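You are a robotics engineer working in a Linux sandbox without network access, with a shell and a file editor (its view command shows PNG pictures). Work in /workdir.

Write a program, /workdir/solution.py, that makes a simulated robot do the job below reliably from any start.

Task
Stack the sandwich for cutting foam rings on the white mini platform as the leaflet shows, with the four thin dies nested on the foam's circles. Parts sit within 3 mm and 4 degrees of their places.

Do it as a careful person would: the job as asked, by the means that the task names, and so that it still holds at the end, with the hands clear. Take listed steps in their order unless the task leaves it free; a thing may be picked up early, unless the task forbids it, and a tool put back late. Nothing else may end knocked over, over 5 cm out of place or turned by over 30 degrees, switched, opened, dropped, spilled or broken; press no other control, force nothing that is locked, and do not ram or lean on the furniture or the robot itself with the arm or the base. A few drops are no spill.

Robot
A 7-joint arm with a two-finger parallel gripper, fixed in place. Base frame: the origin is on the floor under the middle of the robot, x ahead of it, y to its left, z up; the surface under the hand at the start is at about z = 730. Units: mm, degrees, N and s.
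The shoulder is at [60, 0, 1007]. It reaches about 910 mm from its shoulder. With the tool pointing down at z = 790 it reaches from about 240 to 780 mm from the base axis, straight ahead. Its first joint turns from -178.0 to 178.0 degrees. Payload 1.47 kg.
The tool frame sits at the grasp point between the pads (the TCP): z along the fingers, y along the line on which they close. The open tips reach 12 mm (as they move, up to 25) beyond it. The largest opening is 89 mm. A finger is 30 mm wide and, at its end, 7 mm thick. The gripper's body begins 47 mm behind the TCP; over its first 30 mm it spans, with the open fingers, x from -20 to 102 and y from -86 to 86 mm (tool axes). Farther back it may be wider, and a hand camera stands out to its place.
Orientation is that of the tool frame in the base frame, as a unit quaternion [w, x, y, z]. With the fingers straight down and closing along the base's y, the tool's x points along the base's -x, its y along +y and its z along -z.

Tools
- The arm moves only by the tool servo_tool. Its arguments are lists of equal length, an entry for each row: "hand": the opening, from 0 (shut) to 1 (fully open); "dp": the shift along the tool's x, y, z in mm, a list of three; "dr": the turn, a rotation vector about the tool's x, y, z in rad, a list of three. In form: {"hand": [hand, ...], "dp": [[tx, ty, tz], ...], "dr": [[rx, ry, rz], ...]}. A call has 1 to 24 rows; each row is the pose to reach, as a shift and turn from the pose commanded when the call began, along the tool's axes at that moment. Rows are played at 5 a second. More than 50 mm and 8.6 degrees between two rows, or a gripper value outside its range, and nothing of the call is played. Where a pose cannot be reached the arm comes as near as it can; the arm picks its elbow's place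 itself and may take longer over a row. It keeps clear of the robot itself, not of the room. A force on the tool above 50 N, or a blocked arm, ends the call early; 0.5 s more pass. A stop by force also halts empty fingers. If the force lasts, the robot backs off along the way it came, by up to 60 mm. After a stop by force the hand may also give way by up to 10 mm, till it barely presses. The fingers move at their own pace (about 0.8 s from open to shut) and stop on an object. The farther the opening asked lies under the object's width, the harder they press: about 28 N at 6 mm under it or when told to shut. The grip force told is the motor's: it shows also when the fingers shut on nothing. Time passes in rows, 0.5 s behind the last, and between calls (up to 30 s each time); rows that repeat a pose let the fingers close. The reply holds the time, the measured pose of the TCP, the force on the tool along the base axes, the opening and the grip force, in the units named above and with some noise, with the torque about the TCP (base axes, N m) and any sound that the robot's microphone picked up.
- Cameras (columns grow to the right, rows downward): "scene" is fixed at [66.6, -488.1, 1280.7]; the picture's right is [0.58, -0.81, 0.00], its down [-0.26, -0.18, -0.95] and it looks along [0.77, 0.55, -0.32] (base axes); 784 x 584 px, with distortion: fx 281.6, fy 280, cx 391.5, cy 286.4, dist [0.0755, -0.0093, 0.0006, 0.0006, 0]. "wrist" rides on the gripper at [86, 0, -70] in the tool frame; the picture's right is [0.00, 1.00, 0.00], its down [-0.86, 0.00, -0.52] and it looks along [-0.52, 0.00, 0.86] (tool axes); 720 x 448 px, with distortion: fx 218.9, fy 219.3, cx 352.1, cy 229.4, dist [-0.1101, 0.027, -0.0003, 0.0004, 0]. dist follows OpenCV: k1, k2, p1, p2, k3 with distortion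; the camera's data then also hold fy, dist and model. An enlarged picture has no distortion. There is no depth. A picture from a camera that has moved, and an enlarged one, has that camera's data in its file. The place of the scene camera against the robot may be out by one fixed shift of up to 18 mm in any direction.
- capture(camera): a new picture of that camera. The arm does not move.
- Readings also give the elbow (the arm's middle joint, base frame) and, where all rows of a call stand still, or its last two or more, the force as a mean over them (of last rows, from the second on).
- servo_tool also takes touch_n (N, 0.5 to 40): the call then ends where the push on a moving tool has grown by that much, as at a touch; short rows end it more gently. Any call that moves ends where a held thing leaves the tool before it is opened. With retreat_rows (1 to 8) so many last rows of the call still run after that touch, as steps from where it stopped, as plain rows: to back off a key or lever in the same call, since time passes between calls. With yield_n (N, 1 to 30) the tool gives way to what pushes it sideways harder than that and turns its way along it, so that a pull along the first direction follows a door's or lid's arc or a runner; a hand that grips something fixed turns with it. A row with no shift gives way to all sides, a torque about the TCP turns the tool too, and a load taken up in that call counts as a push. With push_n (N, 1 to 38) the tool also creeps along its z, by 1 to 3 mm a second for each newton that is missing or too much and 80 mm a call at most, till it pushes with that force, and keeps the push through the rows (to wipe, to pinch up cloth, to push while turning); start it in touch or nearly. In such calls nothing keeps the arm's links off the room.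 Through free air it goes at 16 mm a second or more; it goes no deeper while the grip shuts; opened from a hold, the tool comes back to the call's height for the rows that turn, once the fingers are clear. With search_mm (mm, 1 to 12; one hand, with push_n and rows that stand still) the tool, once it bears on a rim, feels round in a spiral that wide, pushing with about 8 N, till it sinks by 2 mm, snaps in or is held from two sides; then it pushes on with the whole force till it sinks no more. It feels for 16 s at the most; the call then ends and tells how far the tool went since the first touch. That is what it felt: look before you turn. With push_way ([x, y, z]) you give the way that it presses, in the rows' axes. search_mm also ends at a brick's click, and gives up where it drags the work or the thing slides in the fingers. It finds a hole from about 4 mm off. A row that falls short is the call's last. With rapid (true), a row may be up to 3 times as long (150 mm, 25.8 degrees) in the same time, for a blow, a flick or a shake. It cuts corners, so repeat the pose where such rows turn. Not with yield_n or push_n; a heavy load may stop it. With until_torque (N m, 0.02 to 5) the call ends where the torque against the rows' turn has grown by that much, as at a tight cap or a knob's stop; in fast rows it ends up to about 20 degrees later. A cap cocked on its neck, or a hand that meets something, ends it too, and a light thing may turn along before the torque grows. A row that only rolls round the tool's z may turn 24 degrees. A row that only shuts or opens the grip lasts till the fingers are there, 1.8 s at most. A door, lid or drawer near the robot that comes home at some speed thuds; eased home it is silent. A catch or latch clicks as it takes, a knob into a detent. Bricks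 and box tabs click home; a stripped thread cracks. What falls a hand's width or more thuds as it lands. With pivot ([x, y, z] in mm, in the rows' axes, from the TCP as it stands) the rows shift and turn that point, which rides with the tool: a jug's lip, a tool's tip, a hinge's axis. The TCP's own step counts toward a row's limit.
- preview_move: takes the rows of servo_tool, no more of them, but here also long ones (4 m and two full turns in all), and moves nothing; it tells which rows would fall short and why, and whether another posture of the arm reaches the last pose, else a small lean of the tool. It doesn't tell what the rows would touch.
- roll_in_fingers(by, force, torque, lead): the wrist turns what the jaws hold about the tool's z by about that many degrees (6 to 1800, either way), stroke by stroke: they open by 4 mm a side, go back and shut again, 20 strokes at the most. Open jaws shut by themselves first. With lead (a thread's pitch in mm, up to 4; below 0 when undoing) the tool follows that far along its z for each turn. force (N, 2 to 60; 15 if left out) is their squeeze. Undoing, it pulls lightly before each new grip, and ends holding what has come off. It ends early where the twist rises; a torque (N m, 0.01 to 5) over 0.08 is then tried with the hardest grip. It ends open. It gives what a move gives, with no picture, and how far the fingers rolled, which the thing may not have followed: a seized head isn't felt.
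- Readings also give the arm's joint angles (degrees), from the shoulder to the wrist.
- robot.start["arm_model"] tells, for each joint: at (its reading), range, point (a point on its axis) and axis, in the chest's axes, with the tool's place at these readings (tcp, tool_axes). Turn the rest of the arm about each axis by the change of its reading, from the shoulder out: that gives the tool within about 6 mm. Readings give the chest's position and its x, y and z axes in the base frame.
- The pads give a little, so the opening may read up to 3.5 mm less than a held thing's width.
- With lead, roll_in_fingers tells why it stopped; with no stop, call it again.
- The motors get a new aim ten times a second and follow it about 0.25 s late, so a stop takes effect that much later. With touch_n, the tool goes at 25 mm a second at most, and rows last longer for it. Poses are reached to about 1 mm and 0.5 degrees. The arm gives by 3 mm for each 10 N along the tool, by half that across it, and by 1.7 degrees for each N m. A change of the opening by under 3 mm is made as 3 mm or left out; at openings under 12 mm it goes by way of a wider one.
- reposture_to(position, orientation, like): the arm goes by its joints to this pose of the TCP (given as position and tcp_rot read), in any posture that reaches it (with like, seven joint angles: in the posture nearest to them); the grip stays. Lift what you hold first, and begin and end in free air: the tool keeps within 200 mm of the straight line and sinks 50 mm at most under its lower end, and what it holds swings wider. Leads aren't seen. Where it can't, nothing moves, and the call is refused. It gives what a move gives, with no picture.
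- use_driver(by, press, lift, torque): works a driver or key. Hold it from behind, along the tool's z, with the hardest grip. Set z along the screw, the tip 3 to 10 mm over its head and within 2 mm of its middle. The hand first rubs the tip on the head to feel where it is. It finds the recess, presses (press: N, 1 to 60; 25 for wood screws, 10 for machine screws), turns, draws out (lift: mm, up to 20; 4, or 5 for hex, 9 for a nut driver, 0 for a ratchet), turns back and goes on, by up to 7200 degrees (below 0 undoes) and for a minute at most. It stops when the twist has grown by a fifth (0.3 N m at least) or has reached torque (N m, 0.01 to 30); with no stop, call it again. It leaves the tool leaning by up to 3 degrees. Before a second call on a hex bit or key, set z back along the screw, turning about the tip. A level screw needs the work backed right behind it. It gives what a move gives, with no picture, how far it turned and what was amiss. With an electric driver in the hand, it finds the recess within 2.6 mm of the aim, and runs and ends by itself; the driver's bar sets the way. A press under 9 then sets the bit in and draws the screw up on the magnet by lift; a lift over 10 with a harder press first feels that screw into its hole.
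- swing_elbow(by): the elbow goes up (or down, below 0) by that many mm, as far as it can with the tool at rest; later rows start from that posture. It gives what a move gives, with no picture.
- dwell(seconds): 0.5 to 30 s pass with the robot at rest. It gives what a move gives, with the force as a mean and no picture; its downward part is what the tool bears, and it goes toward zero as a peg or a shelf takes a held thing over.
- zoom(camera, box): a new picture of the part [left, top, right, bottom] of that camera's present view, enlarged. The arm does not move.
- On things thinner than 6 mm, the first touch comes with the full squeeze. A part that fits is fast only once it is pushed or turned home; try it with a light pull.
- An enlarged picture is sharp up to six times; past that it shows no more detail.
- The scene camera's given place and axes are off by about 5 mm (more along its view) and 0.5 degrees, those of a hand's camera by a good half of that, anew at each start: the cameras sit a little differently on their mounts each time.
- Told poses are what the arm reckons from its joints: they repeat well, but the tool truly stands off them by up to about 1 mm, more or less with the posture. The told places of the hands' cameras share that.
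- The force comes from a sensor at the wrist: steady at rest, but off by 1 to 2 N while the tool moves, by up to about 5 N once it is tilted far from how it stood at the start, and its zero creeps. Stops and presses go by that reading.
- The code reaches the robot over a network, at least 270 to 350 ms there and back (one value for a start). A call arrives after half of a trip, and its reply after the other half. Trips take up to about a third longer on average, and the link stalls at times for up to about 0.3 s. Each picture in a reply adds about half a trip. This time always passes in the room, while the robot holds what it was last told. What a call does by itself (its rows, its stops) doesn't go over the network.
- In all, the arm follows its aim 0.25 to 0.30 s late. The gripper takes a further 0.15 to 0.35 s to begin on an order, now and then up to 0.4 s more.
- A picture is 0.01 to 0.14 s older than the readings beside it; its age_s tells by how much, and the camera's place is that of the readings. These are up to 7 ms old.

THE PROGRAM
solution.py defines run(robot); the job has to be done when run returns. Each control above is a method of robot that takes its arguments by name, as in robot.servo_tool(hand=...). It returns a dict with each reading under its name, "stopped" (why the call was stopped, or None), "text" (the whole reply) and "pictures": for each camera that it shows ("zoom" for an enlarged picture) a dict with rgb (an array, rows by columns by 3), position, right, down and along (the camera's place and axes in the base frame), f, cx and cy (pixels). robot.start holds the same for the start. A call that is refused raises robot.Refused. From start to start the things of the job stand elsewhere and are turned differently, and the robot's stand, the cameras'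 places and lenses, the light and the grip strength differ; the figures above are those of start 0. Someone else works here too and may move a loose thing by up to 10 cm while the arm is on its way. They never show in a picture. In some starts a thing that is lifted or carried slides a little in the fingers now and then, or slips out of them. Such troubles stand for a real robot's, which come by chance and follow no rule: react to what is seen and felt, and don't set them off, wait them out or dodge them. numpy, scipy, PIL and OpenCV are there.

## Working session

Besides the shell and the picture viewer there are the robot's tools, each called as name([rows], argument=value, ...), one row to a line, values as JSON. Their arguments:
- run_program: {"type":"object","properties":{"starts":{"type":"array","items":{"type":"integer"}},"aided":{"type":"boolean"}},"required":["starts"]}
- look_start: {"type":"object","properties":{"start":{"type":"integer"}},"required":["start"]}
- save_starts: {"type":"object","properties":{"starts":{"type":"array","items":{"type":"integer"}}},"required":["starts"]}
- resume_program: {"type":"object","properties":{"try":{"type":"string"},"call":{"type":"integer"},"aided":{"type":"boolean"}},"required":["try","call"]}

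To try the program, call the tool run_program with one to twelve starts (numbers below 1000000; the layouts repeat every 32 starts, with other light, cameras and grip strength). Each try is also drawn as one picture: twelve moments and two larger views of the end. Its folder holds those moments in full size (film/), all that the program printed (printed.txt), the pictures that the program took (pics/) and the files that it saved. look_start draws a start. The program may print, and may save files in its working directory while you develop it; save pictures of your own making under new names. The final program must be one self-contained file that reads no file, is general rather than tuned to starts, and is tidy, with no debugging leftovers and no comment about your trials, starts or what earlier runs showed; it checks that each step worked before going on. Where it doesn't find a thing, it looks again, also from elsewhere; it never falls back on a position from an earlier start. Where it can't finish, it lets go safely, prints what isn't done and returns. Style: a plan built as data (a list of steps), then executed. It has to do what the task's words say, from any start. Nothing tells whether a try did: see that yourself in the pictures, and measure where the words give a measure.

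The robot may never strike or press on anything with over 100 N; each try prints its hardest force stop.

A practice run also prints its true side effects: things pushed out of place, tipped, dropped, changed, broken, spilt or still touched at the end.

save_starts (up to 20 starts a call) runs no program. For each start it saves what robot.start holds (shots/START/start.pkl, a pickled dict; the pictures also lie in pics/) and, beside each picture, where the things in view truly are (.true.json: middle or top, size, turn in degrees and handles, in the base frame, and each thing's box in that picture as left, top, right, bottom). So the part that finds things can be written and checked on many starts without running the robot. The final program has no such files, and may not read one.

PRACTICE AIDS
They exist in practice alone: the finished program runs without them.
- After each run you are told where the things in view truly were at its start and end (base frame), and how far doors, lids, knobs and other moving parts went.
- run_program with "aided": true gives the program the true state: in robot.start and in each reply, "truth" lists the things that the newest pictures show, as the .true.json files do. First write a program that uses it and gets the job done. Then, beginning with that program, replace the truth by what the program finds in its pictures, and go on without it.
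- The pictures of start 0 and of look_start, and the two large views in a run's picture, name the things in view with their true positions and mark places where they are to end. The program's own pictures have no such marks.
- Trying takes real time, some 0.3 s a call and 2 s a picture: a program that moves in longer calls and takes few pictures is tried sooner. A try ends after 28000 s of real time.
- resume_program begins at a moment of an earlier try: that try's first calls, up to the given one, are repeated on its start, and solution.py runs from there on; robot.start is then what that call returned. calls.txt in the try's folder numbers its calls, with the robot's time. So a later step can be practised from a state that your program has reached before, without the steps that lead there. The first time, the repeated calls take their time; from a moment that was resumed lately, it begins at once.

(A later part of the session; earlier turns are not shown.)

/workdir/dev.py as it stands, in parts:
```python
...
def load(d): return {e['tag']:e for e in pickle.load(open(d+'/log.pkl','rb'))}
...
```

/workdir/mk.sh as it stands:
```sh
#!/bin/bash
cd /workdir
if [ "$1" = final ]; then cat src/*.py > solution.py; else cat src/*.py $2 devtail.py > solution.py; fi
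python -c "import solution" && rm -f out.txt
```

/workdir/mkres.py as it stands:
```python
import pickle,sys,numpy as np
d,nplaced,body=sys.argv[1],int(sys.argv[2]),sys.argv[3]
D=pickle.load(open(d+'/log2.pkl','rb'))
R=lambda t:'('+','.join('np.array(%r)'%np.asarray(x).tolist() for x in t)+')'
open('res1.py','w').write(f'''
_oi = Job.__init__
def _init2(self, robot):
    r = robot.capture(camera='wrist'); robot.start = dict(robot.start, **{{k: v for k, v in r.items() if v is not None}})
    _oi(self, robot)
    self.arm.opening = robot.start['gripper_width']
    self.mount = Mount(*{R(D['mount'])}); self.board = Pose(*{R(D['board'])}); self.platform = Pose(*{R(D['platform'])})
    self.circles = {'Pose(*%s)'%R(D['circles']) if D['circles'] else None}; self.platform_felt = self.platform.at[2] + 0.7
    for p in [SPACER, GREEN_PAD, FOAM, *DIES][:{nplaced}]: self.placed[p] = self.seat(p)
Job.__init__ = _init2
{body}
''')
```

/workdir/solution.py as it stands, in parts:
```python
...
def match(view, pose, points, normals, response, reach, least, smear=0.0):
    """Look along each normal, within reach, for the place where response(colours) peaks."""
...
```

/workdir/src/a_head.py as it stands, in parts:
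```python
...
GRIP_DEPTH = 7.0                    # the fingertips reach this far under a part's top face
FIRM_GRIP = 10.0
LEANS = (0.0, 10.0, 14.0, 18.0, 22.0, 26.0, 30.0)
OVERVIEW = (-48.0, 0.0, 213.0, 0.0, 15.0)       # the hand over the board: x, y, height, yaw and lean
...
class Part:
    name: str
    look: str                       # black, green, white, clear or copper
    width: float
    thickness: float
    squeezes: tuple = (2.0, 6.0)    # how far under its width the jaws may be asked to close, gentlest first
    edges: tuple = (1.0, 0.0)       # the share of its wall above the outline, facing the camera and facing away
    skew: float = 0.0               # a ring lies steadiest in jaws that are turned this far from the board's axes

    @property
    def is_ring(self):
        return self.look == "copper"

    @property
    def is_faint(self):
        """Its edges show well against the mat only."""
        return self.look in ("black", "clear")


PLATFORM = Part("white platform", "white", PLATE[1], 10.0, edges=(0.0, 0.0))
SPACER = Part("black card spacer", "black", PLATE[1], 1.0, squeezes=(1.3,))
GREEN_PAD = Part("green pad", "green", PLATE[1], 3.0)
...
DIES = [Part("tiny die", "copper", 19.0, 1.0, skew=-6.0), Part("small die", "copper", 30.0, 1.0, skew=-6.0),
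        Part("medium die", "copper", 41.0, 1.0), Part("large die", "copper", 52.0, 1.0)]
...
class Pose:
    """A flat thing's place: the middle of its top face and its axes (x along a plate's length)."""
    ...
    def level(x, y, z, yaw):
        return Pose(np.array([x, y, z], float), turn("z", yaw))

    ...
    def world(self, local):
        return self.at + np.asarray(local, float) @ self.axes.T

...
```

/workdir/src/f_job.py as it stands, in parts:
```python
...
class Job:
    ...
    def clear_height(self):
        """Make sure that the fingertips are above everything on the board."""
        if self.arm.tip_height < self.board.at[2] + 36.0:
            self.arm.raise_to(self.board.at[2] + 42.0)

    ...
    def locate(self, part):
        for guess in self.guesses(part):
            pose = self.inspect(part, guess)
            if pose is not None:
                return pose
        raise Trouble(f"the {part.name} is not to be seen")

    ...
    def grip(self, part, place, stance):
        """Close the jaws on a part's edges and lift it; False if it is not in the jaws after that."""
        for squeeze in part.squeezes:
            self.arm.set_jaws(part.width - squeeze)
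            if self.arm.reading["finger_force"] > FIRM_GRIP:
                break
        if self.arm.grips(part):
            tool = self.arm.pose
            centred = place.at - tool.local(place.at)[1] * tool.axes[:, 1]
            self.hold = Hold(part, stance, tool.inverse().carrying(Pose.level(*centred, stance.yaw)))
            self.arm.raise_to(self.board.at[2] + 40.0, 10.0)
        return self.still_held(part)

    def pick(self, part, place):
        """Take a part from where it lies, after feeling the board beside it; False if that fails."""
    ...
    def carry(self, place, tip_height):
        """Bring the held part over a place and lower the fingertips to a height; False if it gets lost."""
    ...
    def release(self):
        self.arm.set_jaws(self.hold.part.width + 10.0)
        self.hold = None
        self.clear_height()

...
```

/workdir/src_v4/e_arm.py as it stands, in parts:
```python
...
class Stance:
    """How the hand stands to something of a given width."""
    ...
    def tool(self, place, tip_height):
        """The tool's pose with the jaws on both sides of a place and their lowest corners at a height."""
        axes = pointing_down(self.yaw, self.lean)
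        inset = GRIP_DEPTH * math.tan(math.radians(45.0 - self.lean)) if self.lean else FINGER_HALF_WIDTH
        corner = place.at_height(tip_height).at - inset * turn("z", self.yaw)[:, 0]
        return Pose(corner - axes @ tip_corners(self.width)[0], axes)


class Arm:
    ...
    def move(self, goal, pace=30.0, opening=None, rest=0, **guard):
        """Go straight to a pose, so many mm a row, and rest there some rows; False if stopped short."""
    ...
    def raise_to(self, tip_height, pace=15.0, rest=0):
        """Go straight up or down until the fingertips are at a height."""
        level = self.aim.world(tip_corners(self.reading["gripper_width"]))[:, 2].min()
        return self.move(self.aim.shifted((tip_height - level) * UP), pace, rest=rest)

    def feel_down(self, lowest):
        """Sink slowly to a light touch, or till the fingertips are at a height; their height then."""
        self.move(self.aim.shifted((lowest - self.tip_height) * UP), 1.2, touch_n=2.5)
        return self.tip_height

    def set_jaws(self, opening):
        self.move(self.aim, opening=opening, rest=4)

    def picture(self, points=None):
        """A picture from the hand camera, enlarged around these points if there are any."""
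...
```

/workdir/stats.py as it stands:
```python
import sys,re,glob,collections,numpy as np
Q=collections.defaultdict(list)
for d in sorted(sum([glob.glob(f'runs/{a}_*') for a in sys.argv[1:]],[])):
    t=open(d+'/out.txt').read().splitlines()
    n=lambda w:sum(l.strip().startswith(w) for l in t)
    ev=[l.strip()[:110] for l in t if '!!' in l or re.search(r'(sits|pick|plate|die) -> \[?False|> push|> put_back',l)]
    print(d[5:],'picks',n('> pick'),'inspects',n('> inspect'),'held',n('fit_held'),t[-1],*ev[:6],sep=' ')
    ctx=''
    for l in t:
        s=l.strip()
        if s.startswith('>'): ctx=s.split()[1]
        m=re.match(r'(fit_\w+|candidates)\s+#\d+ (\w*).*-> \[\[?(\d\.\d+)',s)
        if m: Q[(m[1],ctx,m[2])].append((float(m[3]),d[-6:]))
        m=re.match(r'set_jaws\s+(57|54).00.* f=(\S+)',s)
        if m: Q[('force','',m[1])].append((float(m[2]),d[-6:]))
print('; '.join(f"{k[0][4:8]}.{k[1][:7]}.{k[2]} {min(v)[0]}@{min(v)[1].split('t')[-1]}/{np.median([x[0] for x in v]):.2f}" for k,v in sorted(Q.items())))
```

```bash
cd /workdir && cat > exp_body.py <<'E'
def experiment(self):
    part, arm = DIES[0], self.arm
    self.clear_height()
    for mode in ('0.2', '-0.5', '-1.5', 'push3', 'push8'):
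        self.clear_height(); arm.move(arm.aim, opening=50.0, rest=3)
        arm.picture()
        t = _TR['tiny']; place = Pose.level(*t['centre'][:2], self.board.at[2] + 1, self.board.yaw)
        stance = Stance(self.board.yaw + 90 * 0, 0.0, part.width)
        arm.move(stance.tool(place, self.board.at[2] + 40), opening=part.width + 8.0, rest=3)
        arm.move(stance.tool(place, self.board.at[2] + 14), 15.0)
        floor = arm.feel_down(self.board.at[2] - 5.0)
        if mode[0] == 'p': arm.move(arm.aim, opening=13.0, rest=8, push_n=float(mode[4:]))
        else: arm.move(stance.tool(place, floor + float(mode)), rest=1); arm.set_jaws(13.0)
        o = [mode, round(floor - self.board.at[2], 1), arm.reading['gripper_width'], arm.reading['finger_force'], arm.reading['contact_force'][2]]
        arm.raise_to(self.board.at[2] + 12, 3.0); arm.picture(); t = _TR['tiny']
        print(*o, '|', arm.reading['gripper_width'], t['centre'], t['tilt'])
        if t['centre'][2] > self.board.at[2] + 5: arm.raise_to(floor + 0.5, 3.0); arm.set_jaws(30.0)
PLAN = [('x', experiment)]
Job.experiment = experiment
E
python mkres.py runs/023_start86 3 "$(cat exp_body.py)"; ./mk.sh dev res1.py; tail -3 runs/028_start86/calls.txt; wc -l runs/028_start86/calls.txt
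```

```text
217 383.5 s capture
218 387.5 s servo_tool
219 387.9 s capture
219 runs/028_start86/calls.txt
```

resume_program(try="028_start86", call=219, aided=true)

```text
start 86: the program ran to its end; ended at 481 s after 51 calls; force stops 1, the hardest at 50 N; side effects: bt tee was pushed out of place; picture: runs/040_start86/film.png
truly, at the start (base frame, mm): black card spacer middle [539.0, 369.0, 756.0], turned -45.0 degrees; green mini pad middle [291.0, 617.0, 757.0], turned -45.0 degrees; marked foam strip middle [610.0, 298.0, 757.0], turned -45.0 degrees; small copper circle die middle [202.0, 654.0, 757.0], turned -45.0 degrees; medium copper circle die middle [647.0, 209.0, 757.0], turned -45.0 degrees; large copper circle die middle [255.0, 707.0, 757.0], turned -45.0 degrees; clear mini pad middle [362.0, 546.0, 757.0], turned -45.0 degrees
truly, at the end (base frame, mm): green mini pad middle [335.0, 579.0, 759.0], turned -45.0 degrees; marked foam strip middle [335.0, 579.0, 762.0], turned -45.0 degrees; tiny copper circle die middle [753.0, 207.0, 731.0], turned -52.0 degrees; small copper circle die middle [87.0, 777.0, 757.0], turned -45.0 degrees; medium copper circle die middle [530.0, 330.0, 757.0], turned -45.0 degrees; clear mini pad middle [247.0, 668.0, 757.0], turned -45.0 degrees; white mini platform middle [335.0, 579.0, 752.0], turned -45.0 degrees; thin die board middle [355.0, 599.0, 750.0], turned -45.0 degrees; die sandwich leaflet middle [667.0, 672.0, 863.0], turned -50.0 degrees
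0.2 -5.6 12.8 0.0 0.5 | 12.8 [753.0, 207.0, 731.0] 0
-0.5 -5.2 12.8 0.0 0.5 | 12.8 [753.0, 207.0, 731.0] 0
-1.5 -5.5 12.8 0.0 0.1 | 12.8 [753.0, 207.0, 731.0] 0
push3 -5.2 12.8 0.0 0.5 | 12.8 [753.0, 207.0, 731.0] 0
push8 -5.1 12.8 0.3 8.9 | 12.8 [753.0, 207.0, 731.0] 0
The sandwich is stacked.
```

```bash
cd /workdir && cp final_v3.py solution.py; grep -E '!!' runs/040_start86/out.txt | cut -c1-200; head -3 runs/040_start86/out.txt | cut -c1-150; paste <(sed -n '160,219p' runs/028_start86/calls.txt | awk '{print $1,$2,$4}') <(sed -n '160,219p' runs/040_start86/calls.txt | awk '{print $2,$4}') | awk 'NR%4==0'; python - <<'E'
import pickle
D=pickle.load(open('/workdir/runs/040_start86/log2.pkl','rb'))
for e in D['log'][:3]: print(e['tag'],e['position'],{k:v['centre'] for k,v in e['truth'].items() if k in('tiny','thin','white')})
E
```

```text
!! SHORT <36.7 -391.2 z766.6 y-0.0 t0.0> <36.1 -391.2 z756.4 y-0.3 t0.0> [15.9, 74.8, 2.4, 32.8, -2.4, 72.3, -27.5]
!! SHORT <36.7 -391.2 z766.6 y-0.0 t0.0> <37.9 -392.3 z756.3 y0.1 t0.3> [16.2, 76.5, 1.5, 29.8, -1.4, 73.4, -28.1]
!! SHORT <37.9 -392.3 z784.2 y0.1 t0.3> <36.9 -391.5 z777.5 y0.1 t0.0> [16.3, 75.2, 1.5, 28.6, -1.5, 76.2, -28.1]
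feel_down  742.24 -> 741.66
set_jaws  13.00 -> None w=12.8 f=0.0 tip=741.7 t=400.4
feel_down  742.24 -> 742.05
163 298.2 servo_tool	297.0 servo_tool
167 302.4 zoom	301.1 zoom
171 310.4 servo_tool	309.3 servo_tool
175 318.3 servo_tool	317.2 servo_tool
179 322.5 servo_tool	323.6 servo_tool
183 329.8 servo_tool	330.7 servo_tool
187 334.6 zoom	335.5 zoom
191 342.2 servo_tool	343.3 servo_tool
195 346.6 servo_tool	348.1 servo_tool
199 353.6 servo_tool	353.6 servo_tool
203 357.7 servo_tool	357.7 servo_tool
207 364.1 capture	364.1 capture
211 372.2 capture	369.9 capture
215 379.6 capture	375.9 capture
219 387.9 capture	383.4 capture
1 [590.6, 363.9, 787.0] {'tiny': [753.0, 207.0, 731.0], 'white': [335.0, 579.0, 752.0], 'thin': [355.0, 599.0, 750.0]}
4 [590.5, 363.9, 813.8] {'tiny': [753.0, 207.0, 731.0], 'white': [335.0, 579.0, 752.0], 'thin': [355.0, 599.0, 750.0]}
11 [752.8, 206.6, 784.1] {'tiny': [753.0, 207.0, 731.0], 'white': [335.0, 579.0, 752.0], 'thin': [355.0, 599.0, 750.0]}
```

View /workdir/runs/040_start86/film.png

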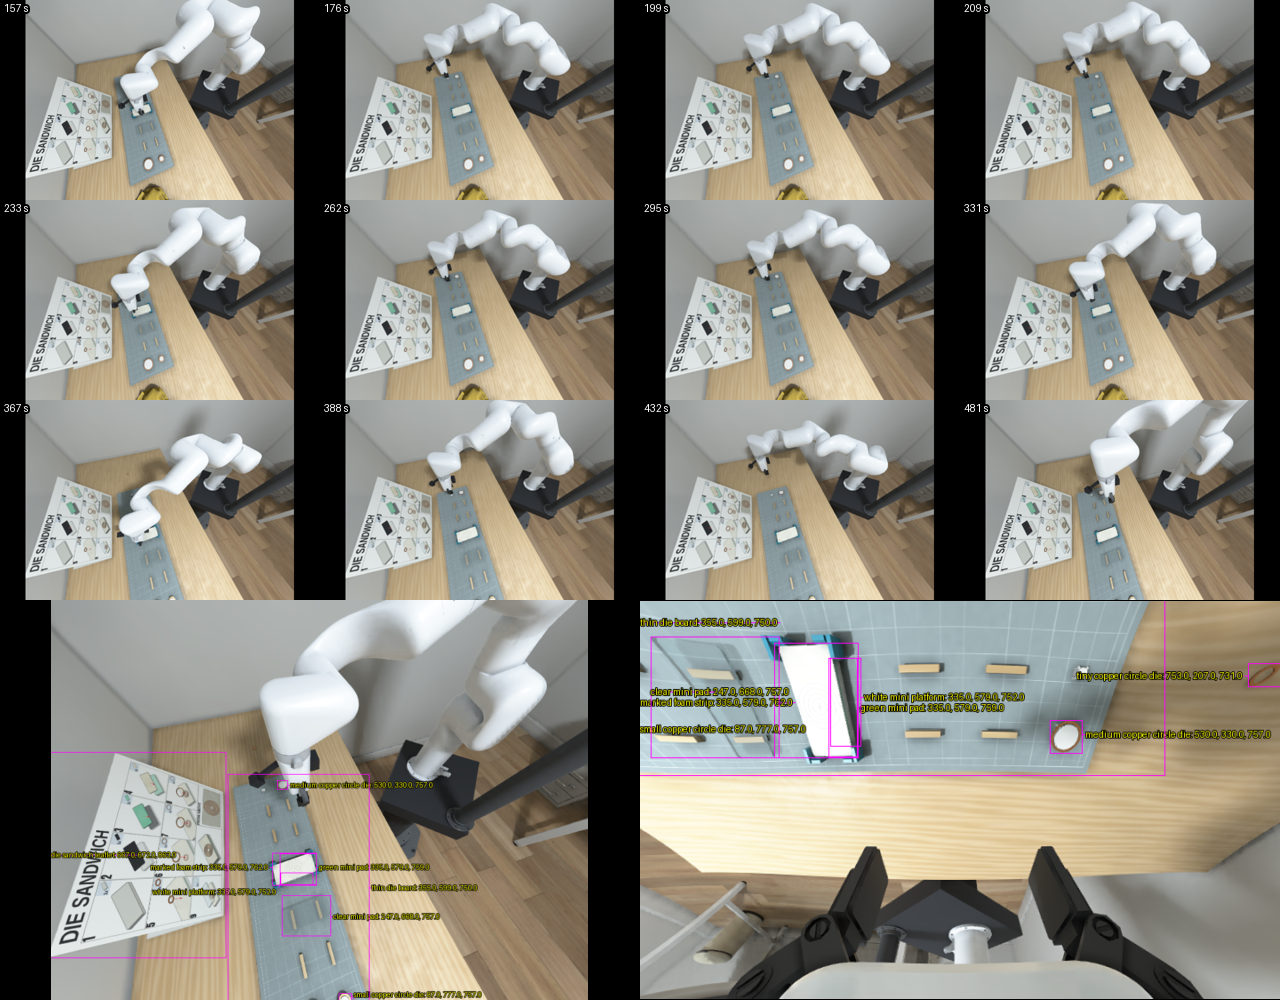

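```bash
cd /workdir && cat > exp_body.py <<'E'
def experiment(self):
    arm = self.arm
    for part, key, local, spot in ((DIES[0], 'tiny', [37.9, -315.6, 0], [95.0, -170.0, 0]), (DIES[2], 'medium', [-37.0, -315.0, 0], [0.0, -175.0, 0])):
        self.likely[part] = [Pose.level(*self.platform.world(local)[:2], self.board.at[2] + 10, self.board.yaw)]
        assert self.pick(part, self.locate(part))
        self.carry(Pose.level(*self.platform.world(spot)[:2], self.board.at[2] + 1, self.board.yaw), self.board.at[2] + 3)
        self.release()
        for mode in ('0.2', '-0.5', '-1.5', 'push3', 'push8'):
            self.clear_height(); arm.move(arm.aim, opening=part.width + 30.0, rest=3)
            arm.picture()
            t = _TR[key]; place = Pose.level(*t['centre'][:2], self.board.at[2] + 1, self.board.yaw)
            stance = Stance(self.board.yaw, 0.0, part.width)
            arm.move(stance.tool(place, self.board.at[2] + 40), opening=part.width + 8.0, rest=3)
            arm.move(stance.tool(place, self.board.at[2] + 14), 15.0)
            floor = arm.feel_down(self.board.at[2] - 5.0)
            if mode[0] == 'p': arm.move(arm.aim, opening=part.width - 6, rest=8, push_n=float(mode[4:]))
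            else: arm.move(stance.tool(place, floor + float(mode)), rest=1); arm.set_jaws(part.width - 6)
            o = [key, mode, round(floor - self.board.at[2], 1), arm.reading['gripper_width'], arm.reading['finger_force'], arm.reading['contact_force'][2]]
            arm.raise_to(self.board.at[2] + 12, 3.0); arm.picture(); t = _TR[key]
            print(*o, '|', arm.reading['gripper_width'], t['centre'], t['tilt'])
            if t['centre'][2] > self.board.at[2] + 5: arm.raise_to(floor + 0.5, 3.0); arm.set_jaws(part.width + 10)
PLAN = [('x', experiment)]
Job.experiment = experiment
E
python mkres.py runs/023_start86 3 "$(cat exp_body.py)"; ./mk.sh dev res1.py
```

```text
(no output)
```

resume_program(try="023_start86", call=81, aided=true)

```text
start 86: the program ran to its end; ended at 376 s after 122 calls; force stops 0; side effects: none; picture: runs/041_start86/film.png
truly, at the start (base frame, mm): black card spacer middle [539.0, 369.0, 756.0], turned -45.0 degrees; green mini pad middle [291.0, 617.0, 757.0], turned -45.0 degrees; marked foam strip middle [610.0, 298.0, 757.0], turned -45.0 degrees; small copper circle die middle [202.0, 654.0, 757.0], turned -45.0 degrees; medium copper circle die middle [647.0, 209.0, 757.0], turned -45.0 degrees; large copper circle die middle [255.0, 707.0, 757.0], turned -45.0 degrees; clear mini pad middle [362.0, 546.0, 757.0], turned -45.0 degrees
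truly, at the end (base frame, mm): green mini pad middle [450.0, 458.0, 759.0], turned -45.0 degrees; marked foam strip middle [450.0, 457.0, 762.0], turned -45.0 degrees; tiny copper circle die middle [631.0, 410.0, 748.0], turned -38.0 degrees; small copper circle die middle [202.0, 654.0, 757.0], turned -45.0 degrees; medium copper circle die middle [578.0, 333.0, 748.0], turned -48.0 degrees; large copper circle die middle [255.0, 707.0, 757.0], turned -45.0 degrees; clear mini pad middle [362.0, 546.0, 757.0], turned -45.0 degrees; white mini platform middle [451.0, 458.0, 752.0], turned -45.0 degrees; thin die board middle [470.0, 477.0, 750.0], turned -45.0 degrees; die sandwich leaflet middle [667.0, 672.0, 863.0], turned -50.0 degrees
tiny 0.2 0.2 12.8 0.0 3.2 | 13.2 [637.0, 406.0, 748.0] 0
tiny -0.5 0.2 12.8 0.2 2.7 | 13.2 [635.0, 407.0, 748.0] 0
tiny -1.5 0.2 12.8 0.1 5.9 | 13.2 [634.0, 408.0, 748.0] 0
tiny push3 0.2 12.8 0.2 4.1 | 13.2 [632.0, 409.0, 748.0] 0
tiny push8 0.0 13.2 0.0 8.3 | 13.2 [631.0, 410.0, 748.0] 0
medium 0.2 0.4 35.2 0.1 3.1 | 35.2 [573.0, 336.0, 748.0] 0
medium -0.5 0.2 35.6 0.2 2.3 | 35.6 [574.0, 334.0, 748.0] 0
medium -1.5 0.0 34.8 0.3 3.0 | 34.8 [576.0, 333.0, 748.0] 0
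medium push3 0.2 34.8 0.2 0.6 | 34.8 [578.0, 332.0, 748.0] 0
medium push8 0.1 31.2 0.0 0.4 | 34.8 [578.0, 333.0, 748.0] 0
The sandwich is stacked.
```

```bash
cd /workdir && cp final_v3.py solution.py; grep -H "left the tool" runs/*/out.txt | cut -c1-130; python - <<'E'
import re,glob
for d in sorted(glob.glob('runs/01[2-9]_*')+glob.glob('runs/02[0-2]_*')):
    try: L=open(d+'/out.txt').read().splitlines()
    except: continue
    ctx='';o=[]
    for l in L:
        s=l.strip()
        if s.startswith('>'): ctx=' '.join(s.split()[1:3])
        m=re.match(r'set_jaws\s+(5\S+) .* w=(\S+) f=(\S+)',s)
        if m and 'black' in ctx: o.append(f"{m[1]}:{m[2]}/{m[3]}")
        m=re.match(r'fit_held #(\d+) black <(\S+) (\S+) z(\S+) y(\S+) t([^>]+)> -> \[(\S+) <(\S+) (\S+) z(\S+) y(\S+) t([^>]+)>',s)
        if m and (abs(float(m[8])-float(m[2]))>1 or float(m[12])>1): o.append('slid')
    if o and (len(o)>1 or float(o[0].split('/')[1])<1.6): print(d[5:],*o)
E
```

```text
runs/019_start1/out.txt:      !! call 150 servo_tool stopped in row 7: the held thing left the tool; the commanded pose is now the
runs/020_start72/out.txt:    !! call 26 servo_tool stopped in row 5: the held thing left the tool; the commanded pose is now the m
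runs/028_start86/out.txt:!! call 96 servo_tool stopped in row 3: the held thing left the tool; the commanded pose is now the measu
runs/041_start86/out.txt:!! call 90 servo_tool stopped in row 3: the held thing left the tool; the commanded pose is now the measu
runs/041_start86/out.txt:!! call 100 servo_tool stopped in row 1: the held thing left the tool; the commanded pose is now the meas
runs/041_start86/out.txt:!! call 109 servo_tool stopped in row 3: the held thing left the tool; the commanded pose is now the meas
runs/041_start86/out.txt:!! call 118 servo_tool stopped in row 2: the held thing left the tool; the commanded pose is now the meas
013_start14 57.00:58.1/2.0 slid
014_start14 57.00:58.1/1.5
015_start56 57.00:58.0/1.3
015_start58 57.00:58.0/1.5
016_start1 57.00:58.1/0.9 57.00:58.4/3.4 slid 57.00:58.1/2.7
016_start2 57.00:58.0/2.4 57.00:58.0/0.8 slid 57.00:58.0/2.6 slid
016_start3 57.00:58.0/2.1 57.00:57.1/0.2 57.00:58.0/1.6 57.00:58.0/2.9
019_start1 57.00:58.1/1.3 57.00:58.1/3.3 slid 57.00:58.1/3.2
019_start2 57.00:58.0/2.5 57.00:58.0/1.7 slid 57.00:58.0/2.6
019_start3 57.00:58.0/1.4 57.00:56.4/0.1
019_start4 57.00:58.0/3.7 57.00:57.2/0.1
020_start67 57.00:58.0/0.4
020_start72 57.00:58.4/0.9
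020_start74 57.00:58.0/0.6
022_start84 56.70:58.0/1.4
022_start87 56.70:58.0/1.5
```

```bash
cd /workdir && python - <<'E'
p='src/a_head.py'
s=open(p).read()
s=s.replace("FIRM_GRIP = 10.0\n","")
old="""gentlest first
"""
s=s.replace(old,old+"""    grip_force: float = 10.0        # what is enough to carry it
""")
s=s.replace("squeezes=(1.3,))","squeezes=(1.0, 1.3), grip_force=1.2)")
open(p,'w').write(s)
p='src/f_job.py'
s=open(p).read()
old="""        for squeeze in part.squeezes:
            self.arm.set_jaws(part.width - squeeze)
            if self.arm.reading["finger_force"] > FIRM_GRIP:
                break
"""
new="""        self.arm.set_jaws(part.width - part.squeezes[0])
        for squeeze in part.squeezes[1:]:
            if self.arm.reading["finger_force"] < part.grip_force:
                self.arm.set_jaws(part.width + 4.0)
                self.arm.set_jaws(part.width - squeeze)
"""
assert old in s; s=s.replace(old,new)
open(p,'w').write(s)
E
./mk.sh dev; sed -n 34,62p src/a_head.py
```

```text
@dataclass(frozen=True)
class Part:
    name: str
    look: str                       # black, green, white, clear or copper
    width: float
    thickness: float
    squeezes: tuple = (2.0, 6.0)    # how far under its width the jaws may be asked to close, gentlest first
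    grip_force: float = 10.0        # what is enough to carry it
    edges: tuple = (1.0, 0.0)       # the share of its wall above the outline, facing the camera and facing away
    skew: float = 0.0               # a ring lies steadiest in jaws that are turned this far from the board's axes

    @property
    def is_ring(self):
        return self.look == "copper"

    @property
    def is_faint(self):
        """Its edges show well against the mat only."""
        return self.look in ("black", "clear")


PLATFORM = Part("white platform", "white", PLATE[1], 10.0, edges=(0.0, 0.0))
SPACER = Part("black card spacer", "black", PLATE[1], 1.0, squeezes=(1.0, 1.3), grip_force=1.2)
GREEN_PAD = Part("green pad", "green", PLATE[1], 3.0)
FOAM = Part("foam strip", "white", PLATE[1], 2.0, squeezes=(4.0,))
DIES = [Part("tiny die", "copper", 19.0, 1.0, skew=-6.0), Part("small die", "copper", 30.0, 1.0, skew=-6.0),
        Part("medium die", "copper", 41.0, 1.0), Part("large die", "copper", 52.0, 1.0)]
CLEAR_PAD = Part("clear pad", "clear", PLATE[1], 3.0, edges=(0.0, 0.5))
```

run_program(starts=[123,124,125,126,127,128,129,130,67,72,87,120])

```text
start 123: the program ran to its end; ended at 322 s after 179 calls; force stops 0; side effects: none; picture: runs/042_start123/film.png
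truly, at the start (base frame, mm): black card spacer middle [539.0, 369.0, 756.0], turned -45.0 degrees; green mini pad middle [291.0, 617.0, 757.0], turned -45.0 degrees; marked foam strip middle [610.0, 298.0, 757.0], turned -45.0 degrees; tiny copper circle die middle [700.0, 262.0, 757.0], turned -45.0 degrees; small copper circle die middle [202.0, 654.0, 757.0], turned -45.0 degrees; medium copper circle die middle [647.0, 209.0, 757.0], turned -45.0 degrees; large copper circle die middle [255.0, 707.0, 757.0], turned -45.0 degrees; clear mini pad middle [362.0, 546.0, 757.0], turned -45.0 degrees; white mini platform middle [450.0, 457.0, 752.0], turned -45.0 degrees; thin die board middle [470.0, 477.0, 750.0], turned -45.0 degrees; yellow t-shirt middle [120.0, 849.0, 758.0], its own corners (two of the hem, then the upper outer ends) [[177.0, 881.0, 732.0], [95.0, 922.0, 732.0], [54.0, 920.0, 731.0], [209.0, 822.0, 731.0]], the middle of its top edge [34.0, 794.0, 732.0], 21% lying open
truly, at the end (base frame, mm): green mini pad middle [451.0, 457.0, 759.0], turned -45.0 degrees; marked foam strip middle [451.0, 458.0, 762.0], turned -45.0 degrees; tiny copper circle die middle [451.0, 458.0, 763.0], turned -44.0 degrees; small copper circle die middle [450.0, 458.0, 763.0], turned -45.0 degrees; medium copper circle die middle [451.0, 458.0, 763.0], turned -45.0 degrees; large copper circle die middle [451.0, 458.0, 763.0], turned -45.0 degrees; clear mini pad middle [451.0, 458.0, 765.0], turned -45.0 degrees; white mini platform middle [451.0, 458.0, 752.0], turned -45.0 degrees; thin die board middle [470.0, 477.0, 750.0], turned -45.0 degrees; die sandwich leaflet middle [728.0, 590.0, 863.0], turned -47.0 degrees
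The sandwich is stacked.

start 124: the program ran to its end; ended at 333 s after 177 calls; force stops 0; side effects: none; picture: runs/042_start124/film.png
truly, at the start (base frame, mm): black card spacer middle [574.0, 334.0, 756.0], turned -45.0 degrees; green mini pad middle [327.0, 581.0, 757.0], turned -45.0 degrees; marked foam strip middle [645.0, 263.0, 757.0], turned -45.0 degrees; small copper circle die middle [237.0, 619.0, 757.0], turned -45.0 degrees; large copper circle die middle [290.0, 672.0, 757.0], turned -45.0 degrees; clear mini pad middle [397.0, 511.0, 757.0], turned -45.0 degrees; white mini platform middle [486.0, 422.0, 752.0], turned -45.0 degrees; thin die board middle [506.0, 442.0, 750.0], turned -45.0 degrees
truly, at the end (base frame, mm): marked foam strip middle [486.0, 423.0, 762.0], turned -45.0 degrees; tiny copper circle die middle [486.0, 422.0, 763.0], turned -44.0 degrees; small copper circle die middle [486.0, 423.0, 763.0], turned -45.0 degrees; medium copper circle die middle [486.0, 422.0, 763.0], turned -45.0 degrees; large copper circle die middle [486.0, 422.0, 763.0], turned -45.0 degrees; clear mini pad middle [486.0, 422.0, 765.0], turned -45.0 degrees; white mini platform middle [486.0, 422.0, 752.0], turned -45.0 degrees; thin die board middle [506.0, 442.0, 750.0], turned -45.0 degrees; die sandwich leaflet middle [670.0, 630.0, 863.0], turned -45.0 degrees
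The sandwich is stacked.

start 125: the program ran to its end; ended at 336 s after 181 calls; force stops 0; side effects: none; picture: runs/042_start125/film.png
truly, at the start (base frame, mm): black card spacer middle [539.0, 369.0, 756.0], turned -45.0 degrees; green mini pad middle [291.0, 617.0, 757.0], turned -45.0 degrees; marked foam strip middle [610.0, 298.0, 757.0], turned -45.0 degrees; tiny copper circle die middle [700.0, 262.0, 757.0], turned -45.0 degrees; small copper circle die middle [202.0, 654.0, 757.0], turned -45.0 degrees; medium copper circle die middle [647.0, 209.0, 757.0], turned -45.0 degrees; large copper circle die middle [255.0, 707.0, 757.0], turned -45.0 degrees; clear mini pad middle [362.0, 546.0, 757.0], turned -45.0 degrees; white mini platform middle [450.0, 457.0, 752.0], turned -45.0 degrees; thin die board middle [470.0, 477.0, 750.0], turned -45.0 degrees
truly, at the end (base frame, mm): green mini pad middle [451.0, 458.0, 759.0], turned -45.0 degrees; marked foam strip middle [451.0, 457.0, 762.0], turned -45.0 degrees; tiny copper circle die middle [451.0, 457.0, 763.0], turned -45.0 degrees; small copper circle die middle [451.0, 457.0, 763.0], turned -44.0 degrees; medium copper circle die middle [450.0, 456.0, 763.0], turned -45.0 degrees; large copper circle die middle [450.0, 456.0, 763.0], turned -45.0 degrees; clear mini pad middle [451.0, 457.0, 765.0], turned -45.0 degrees; white mini platform middle [451.0, 458.0, 752.0], turned -45.0 degrees; thin die board middle [470.0, 477.0, 750.0], turned -45.0 degrees; die sandwich leaflet middle [681.0, 647.0, 863.0], turned -51.0 degrees
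The sandwich is stacked.

start 126: the program ran to its end; ended at 318 s after 177 calls; force stops 0; side effects: none; picture: runs/042_start126/film.png
truly, at the start (base frame, mm): black card spacer middle [592.0, -270.0, 756.0], turned -90.0 degrees; green mini pad middle [592.0, 80.0, 757.0], turned -90.0 degrees; marked foam strip middle [592.0, -370.0, 757.0], turned -90.0 degrees; tiny copper circle die middle [630.0, -460.0, 757.0], turned -90.0 degrees; small copper circle die middle [555.0, 170.0, 757.0], turned -90.0 degrees; medium copper circle die middle [555.0, -460.0, 757.0], turned -90.0 degrees; large copper circle die middle [630.0, 170.0, 757.0], turned -90.0 degrees; clear mini pad middle [592.0, -20.0, 757.0], turned -90.0 degrees
truly, at the end (base frame, mm): black card spacer middle [592.0, -145.0, 757.0], turned -90.0 degrees; green mini pad middle [592.0, -144.0, 759.0], turned -90.0 degrees; marked foam strip middle [592.0, -145.0, 762.0], turned -90.0 degrees; tiny copper circle die middle [591.0, -145.0, 763.0], turned -89.0 degrees; small copper circle die middle [591.0, -145.0, 763.0], turned -89.0 degrees; medium copper circle die middle [592.0, -145.0, 763.0], turned -90.0 degrees; large copper circle die middle [591.0, -145.0, 763.0], turned -90.0 degrees; clear mini pad middle [592.0, -145.0, 765.0], turned -90.0 degrees; white mini platform middle [592.0, -145.0, 752.0], turned -90.0 degrees; thin die board middle [620.0, -145.0, 750.0], turned -90.0 degrees; die sandwich leaflet middle [897.0, -113.0, 863.0], turned -85.0 degrees
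The sandwich is stacked.

start 127: the program ran to its end; ended at 323 s after 181 calls; force stops 0; side effects: none; picture: runs/042_start127/film.png
truly, at the start (base frame, mm): black card spacer middle [592.0, -270.0, 756.0], turned -90.0 degrees; green mini pad middle [592.0, 80.0, 757.0], turned -90.0 degrees; marked foam strip middle [592.0, -370.0, 757.0], turned -90.0 degrees; tiny copper circle die middle [630.0, -460.0, 757.0], turned -90.0 degrees; small copper circle die middle [555.0, 170.0, 757.0], turned -90.0 degrees; medium copper circle die middle [555.0, -460.0, 757.0], turned -90.0 degrees; large copper circle die middle [630.0, 170.0, 757.0], turned -90.0 degrees; clear mini pad middle [592.0, -20.0, 757.0], turned -90.0 degrees; white mini platform middle [592.0, -145.0, 752.0], turned -90.0 degrees; thin die board middle [620.0, -145.0, 750.0], turned -90.0 degrees
truly, at the end (base frame, mm): black card spacer middle [592.0, -145.0, 757.0], turned -90.0 degrees; green mini pad middle [593.0, -145.0, 759.0], turned -90.0 degrees; marked foam strip middle [592.0, -144.0, 762.0], turned -90.0 degrees; tiny copper circle die middle [592.0, -144.0, 763.0], turned -89.0 degrees; small copper circle die middle [592.0, -145.0, 763.0], turned -90.0 degrees; medium copper circle die middle [592.0, -145.0, 763.0], turned -90.0 degrees; large copper circle die middle [592.0, -145.0, 763.0], turned -90.0 degrees; clear mini pad middle [593.0, -144.0, 765.0], turned -90.0 degrees; white mini platform middle [592.0, -145.0, 752.0], turned -90.0 degrees; thin die board middle [620.0, -145.0, 750.0], turned -90.0 degrees; die sandwich leaflet middle [893.0, -239.0, 863.0], turned -93.0 degrees
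The sandwich is stacked.

start 128: the program ran to its end; ended at 333 s after 179 calls; force stops 0; side effects: none; picture: runs/042_start128/film.png
truly, at the start (base frame, mm): black card spacer middle [592.0, -220.0, 756.0], turned -90.0 degrees; green mini pad middle [592.0, 130.0, 757.0], turned -90.0 degrees; marked foam strip middle [592.0, -320.0, 757.0], turned -90.0 degrees; small copper circle die middle [555.0, 220.0, 757.0], turned -90.0 degrees; medium copper circle die middle [555.0, -410.0, 757.0], turned -90.0 degrees; large copper circle die middle [630.0, 220.0, 757.0], turned -90.0 degrees; clear mini pad middle [592.0, 30.0, 757.0], turned -90.0 degrees
truly, at the end (base frame, mm): green mini pad middle [592.0, -95.0, 759.0], turned -90.0 degrees; marked foam strip middle [592.0, -95.0, 762.0], turned -90.0 degrees; tiny copper circle die middle [593.0, -95.0, 763.0], turned -89.0 degrees; small copper circle die middle [593.0, -95.0, 763.0], turned -89.0 degrees; medium copper circle die middle [592.0, -95.0, 763.0], turned -90.0 degrees; large copper circle die middle [592.0, -95.0, 763.0], turned -90.0 degrees; clear mini pad middle [592.0, -95.0, 765.0], turned -90.0 degrees; white mini platform middle [592.0, -95.0, 752.0], turned -90.0 degrees; thin die board middle [620.0, -95.0, 750.0], turned -90.0 degrees; die sandwich leaflet middle [884.0, -86.0, 863.0], turned -84.0 degrees
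The sandwich is stacked.

start 129: the program ran to its end; ended at 337 s after 183 calls; force stops 0; side effects: none; picture: runs/042_start129/film.png
truly, at the start (base frame, mm): black card spacer middle [542.0, -220.0, 756.0], turned -90.0 degrees; green mini pad middle [542.0, 130.0, 757.0], turned -90.0 degrees; marked foam strip middle [542.0, -320.0, 757.0], turned -90.0 degrees; tiny copper circle die middle [580.0, -410.0, 757.0], turned -90.0 degrees; small copper circle die middle [505.0, 220.0, 757.0], turned -90.0 degrees; medium copper circle die middle [505.0, -410.0, 757.0], turned -90.0 degrees; large copper circle die middle [580.0, 220.0, 757.0], turned -90.0 degrees; clear mini pad middle [542.0, 30.0, 757.0], turned -90.0 degrees; yellow t-shirt middle [585.0, 416.0, 758.0], its own corners (two of the hem, then the upper outer ends) [[648.0, 398.0, 732.0], [619.0, 485.0, 732.0], [589.0, 512.0, 731.0], [629.0, 334.0, 731.0]], the middle of its top edge [485.0, 437.0, 732.0], 21% lying open
truly, at the end (base frame, mm): green mini pad middle [542.0, -95.0, 759.0], turned -90.0 degrees; marked foam strip middle [542.0, -95.0, 762.0], turned -90.0 degrees; tiny copper circle die middle [542.0, -95.0, 763.0], turned -89.0 degrees; small copper circle die middle [542.0, -95.0, 763.0], turned -90.0 degrees; medium copper circle die middle [541.0, -96.0, 763.0], turned -90.0 degrees; large copper circle die middle [541.0, -96.0, 763.0], turned -90.0 degrees; clear mini pad middle [542.0, -96.0, 765.0], turned -90.0 degrees; white mini platform middle [542.0, -95.0, 752.0], turned -90.0 degrees; thin die board middle [570.0, -95.0, 750.0], turned -90.0 degrees; die sandwich leaflet middle [841.0, -199.0, 863.0], turned -93.0 degrees
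The sandwich is stacked.

start 130: the program ran to its end; ended at 346 s after 189 calls; force stops 0; side effects: none; picture: runs/042_start130/film.png
truly, at the start (base frame, mm): black card spacer middle [574.0, 334.0, 756.0], turned -45.0 degrees; green mini pad middle [327.0, 581.0, 757.0], turned -45.0 degrees; marked foam strip middle [645.0, 263.0, 757.0], turned -45.0 degrees; small copper circle die middle [237.0, 619.0, 757.0], turned -45.0 degrees; medium copper circle die middle [682.0, 173.0, 757.0], turned -45.0 degrees; large copper circle die middle [290.0, 672.0, 757.0], turned -45.0 degrees; clear mini pad middle [397.0, 511.0, 757.0], turned -45.0 degrees; white mini platform middle [486.0, 422.0, 752.0], turned -45.0 degrees; thin die board middle [506.0, 442.0, 750.0], turned -45.0 degrees
truly, at the end (base frame, mm): green mini pad middle [486.0, 422.0, 759.0], turned -45.0 degrees; marked foam strip middle [485.0, 423.0, 762.0], turned -45.0 degrees; tiny copper circle die middle [485.0, 422.0, 763.0], turned -44.0 degrees; small copper circle die middle [485.0, 423.0, 763.0], turned -45.0 degrees; medium copper circle die middle [486.0, 422.0, 763.0], turned -45.0 degrees; large copper circle die middle [485.0, 423.0, 763.0], turned -45.0 degrees; clear mini pad middle [486.0, 422.0, 765.0], turned -45.0 degrees; white mini platform middle [486.0, 422.0, 752.0], turned -45.0 degrees; thin die board middle [506.0, 442.0, 750.0], turned -45.0 degrees; die sandwich leaflet middle [656.0, 628.0, 863.0], turned -46.0 degrees
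The sandwich is stacked.

start 67: the program ran to its end; ended at 360 s after 193 calls; force stops 0; side effects: none; picture: runs/042_start67/film.png
truly, at the start (base frame, mm): black card spacer middle [592.0, -270.0, 756.0], turned -90.0 degrees; green mini pad middle [592.0, 80.0, 757.0], turned -90.0 degrees; marked foam strip middle [592.0, -370.0, 757.0], turned -90.0 degrees; tiny copper circle die middle [630.0, -460.0, 757.0], turned -90.0 degrees; small copper circle die middle [555.0, 170.0, 757.0], turned -90.0 degrees; medium copper circle die middle [555.0, -460.0, 757.0], turned -90.0 degrees; large copper circle die middle [630.0, 170.0, 757.0], turned -90.0 degrees; clear mini pad middle [592.0, -20.0, 757.0], turned -90.0 degrees; white mini platform middle [592.0, -145.0, 752.0], turned -90.0 degrees; thin die board middle [620.0, -145.0, 750.0], turned -90.0 degrees
truly, at the end (base frame, mm): green mini pad middle [592.0, -145.0, 759.0], turned -90.0 degrees; marked foam strip middle [592.0, -145.0, 762.0], turned -90.0 degrees; tiny copper circle die middle [592.0, -144.0, 763.0], turned -90.0 degrees; small copper circle die middle [592.0, -145.0, 763.0], turned -89.0 degrees; medium copper circle die middle [592.0, -145.0, 763.0], turned -90.0 degrees; large copper circle die middle [592.0, -145.0, 763.0], turned -90.0 degrees; clear mini pad middle [592.0, -145.0, 765.0], turned -90.0 degrees; white mini platform middle [592.0, -145.0, 752.0], turned -90.0 degrees; thin die board middle [620.0, -145.0, 750.0], turned -90.0 degrees; die sandwich leaflet middle [891.0, -146.0, 863.0], turned -93.0 degrees
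The sandwich is stacked.

start 72: the program ran to its end; ended at 327 s after 181 calls; force stops 0; side effects: none; picture: runs/042_start72/film.png
truly, at the start (base frame, mm): black card spacer middle [610.0, 298.0, 756.0], turned -45.0 degrees; green mini pad middle [362.0, 546.0, 757.0], turned -45.0 degrees; marked foam strip middle [680.0, 228.0, 757.0], turned -45.0 degrees; tiny copper circle die middle [771.0, 191.0, 757.0], turned -45.0 degrees; small copper circle die middle [272.0, 583.0, 757.0], turned -45.0 degrees; medium copper circle die middle [718.0, 138.0, 757.0], turned -45.0 degrees; large copper circle die middle [325.0, 636.0, 757.0], turned -45.0 degrees; clear mini pad middle [433.0, 475.0, 757.0], turned -45.0 degrees; yellow t-shirt middle [190.0, 778.0, 758.0], its own corners (two of the hem, then the upper outer ends) [[248.0, 810.0, 732.0], [166.0, 852.0, 732.0], [125.0, 849.0, 731.0], [280.0, 751.0, 731.0]], the middle of its top edge [105.0, 723.0, 732.0], 21% lying open
truly, at the end (base frame, mm): green mini pad middle [522.0, 387.0, 759.0], turned -45.0 degrees; marked foam strip middle [522.0, 387.0, 762.0], turned -45.0 degrees; tiny copper circle die middle [521.0, 387.0, 763.0], turned -44.0 degrees; small copper circle die middle [521.0, 386.0, 763.0], turned -45.0 degrees; medium copper circle die middle [521.0, 386.0, 763.0], turned -45.0 degrees; large copper circle die middle [521.0, 387.0, 763.0], turned -45.0 degrees; clear mini pad middle [522.0, 387.0, 765.0], turned -45.0 degrees; white mini platform middle [522.0, 387.0, 752.0], turned -45.0 degrees; thin die board middle [541.0, 407.0, 750.0], turned -45.0 degrees; die sandwich leaflet middle [692.0, 645.0, 863.0], turned -43.0 degrees
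The sandwich is stacked.

start 87: the program ran to its end; ended at 367 s after 201 calls; force stops 0; side effects: none; picture: runs/042_start87/film.png
truly, at the start (base frame, mm): black card spacer middle [592.0, -270.0, 756.0], turned -90.0 degrees; green mini pad middle [592.0, 80.0, 757.0], turned -90.0 degrees; marked foam strip middle [592.0, -370.0, 757.0], turned -90.0 degrees; tiny copper circle die middle [630.0, -460.0, 757.0], turned -90.0 degrees; small copper circle die middle [555.0, 170.0, 757.0], turned -90.0 degrees; medium copper circle die middle [555.0, -460.0, 757.0], turned -90.0 degrees; large copper circle die middle [630.0, 170.0, 757.0], turned -90.0 degrees; clear mini pad middle [592.0, -20.0, 757.0], turned -90.0 degrees; yellow t-shirt middle [635.0, 366.0, 758.0], its own corners (two of the hem, then the upper outer ends) [[698.0, 348.0, 732.0], [669.0, 435.0, 732.0], [639.0, 462.0, 731.0], [679.0, 284.0, 731.0]], the middle of its top edge [535.0, 387.0, 732.0], 21% lying open
truly, at the end (base frame, mm): green mini pad middle [592.0, -146.0, 759.0], turned -90.0 degrees; marked foam strip middle [591.0, -145.0, 762.0], turned -90.0 degrees; tiny copper circle die middle [591.0, -146.0, 763.0], turned -89.0 degrees; small copper circle die middle [591.0, -145.0, 763.0], turned -90.0 degrees; medium copper circle die middle [591.0, -145.0, 763.0], turned -90.0 degrees; large copper circle die middle [591.0, -146.0, 763.0], turned -90.0 degrees; clear mini pad middle [593.0, -145.0, 765.0], turned -90.0 degrees; white mini platform middle [592.0, -145.0, 752.0], turned -90.0 degrees; thin die board middle [620.0, -145.0, 750.0], turned -90.0 degrees; die sandwich leaflet middle [884.0, -231.0, 863.0], turned -84.0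 degrees
The sandwich is stacked.

start 120: the program ran to its end; ended at 368 s after 189 calls; force stops 0; side effects: none; picture: runs/042_start120/film.png
truly, at the start (base frame, mm): black card spacer middle [592.0, -170.0, 756.0], turned -90.0 degrees; green mini pad middle [592.0, 180.0, 757.0], turned -90.0 degrees; marked foam strip middle [592.0, -270.0, 757.0], turned -90.0 degrees; tiny copper circle die middle [630.0, -360.0, 757.0], turned -90.0 degrees; small copper circle die middle [555.0, 270.0, 757.0], turned -90.0 degrees; medium copper circle die middle [555.0, -360.0, 757.0], turned -90.0 degrees; large copper circle die middle [630.0, 270.0, 757.0], turned -90.0 degrees; clear mini pad middle [592.0, 80.0, 757.0], turned -90.0 degrees; white mini platform middle [592.0, -45.0, 752.0], turned -90.0 degrees; thin die board middle [620.0, -45.0, 750.0], turned -90.0 degrees
truly, at the end (base frame, mm): green mini pad middle [593.0, -45.0, 759.0], turned -90.0 degrees; marked foam strip middle [592.0, -45.0, 762.0], turned -90.0 degrees; tiny copper circle die middle [593.0, -45.0, 763.0], turned -89.0 degrees; small copper circle die middle [593.0, -45.0, 763.0], turned -89.0 degrees; medium copper circle die middle [592.0, -45.0, 763.0], turned -90.0 degrees; large copper circle die middle [592.0, -45.0, 763.0], turned -90.0 degrees; clear mini pad middle [592.0, -45.0, 765.0], turned -90.0 degrees; white mini platform middle [592.0, -45.0, 752.0], turned -90.0 degrees; thin die board middle [620.0, -45.0, 750.0], turned -90.0 degrees; die sandwich leaflet middle [885.0, -37.0, 863.0], turned -87.0 degrees
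The sandwich is stacked.
```

```bash
cd /workdir && ./mk.sh final; python stats.py 042 | head -12 | cut -c1-220; python - <<'E'
import re,glob
for d in sorted(glob.glob('runs/042_*')):
    ctx='';o=[]
    for l in open(d+'/out.txt'):
        s=l.strip()
        if s.startswith('>'): ctx=' '.join(s.split()[1:3])
        m=re.match(r'set_jaws\s+(\S+) .* w=(\S+) f=(\S+)',s)
        if m and ctx.startswith('pick') and float(m[2])-float(m[1])>0.5: o.append(f"{ctx.split()[1][0]}{float(m[3]):.0f}")
    print(d[9:],*o)
E
```

```text
042_start120 picks 8 inspects 9 held 20 clock 368.0
042_start123 picks 8 inspects 9 held 20 clock 322.1
042_start124 picks 8 inspects 9 held 20 clock 332.9
042_start125 picks 8 inspects 9 held 22 clock 336.3
042_start126 picks 8 inspects 9 held 19 clock 317.8
042_start127 picks 8 inspects 9 held 22 clock 322.8
042_start128 picks 8 inspects 9 held 21 clock 332.9
042_start129 picks 8 inspects 9 held 22 clock 336.8
042_start130 picks 8 inspects 9 held 26 clock 345.6
042_start67 picks 8 inspects 9 held 26 clock 359.5
042_start72 picks 8 inspects 9 held 22 clock 326.8
042_start87 picks 8 inspects 9 held 26 clock 367.0
start120 b2 g4 g21 f8 t3 t21 s3 s20 m3 m20 l3 l20 c4 c20
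start123 b2 g17 f10 t18 s17 m17 l18 c17
start124 b3 g19 f11 t18 s19 m18 l19 c18
start125 b1 g18 f14 t19 s18 m18 l18 c18
start126 b3 g18 f11 t18 s18 m18 l18 c17
start127 b2 g18 f9 t18 s18 m18 l18 c18
start128 b1 g18 f10 t18 s18 m18 l18 c18
start129 b2 g18 f14 t19 s18 m18 l18 c18
start130 b2 g18 f9 t18 s18 m18 l18 c18
start67 b0 b23 g17 f8 t17 s17 m18 l18 c17
start72 b3 g18 f13 t18 s18 m18 l18 c18
start87 b2 g3 g21 f9 t4 t0 t21 s4 s20 m3 m21 l3 l21 c3 c20
```

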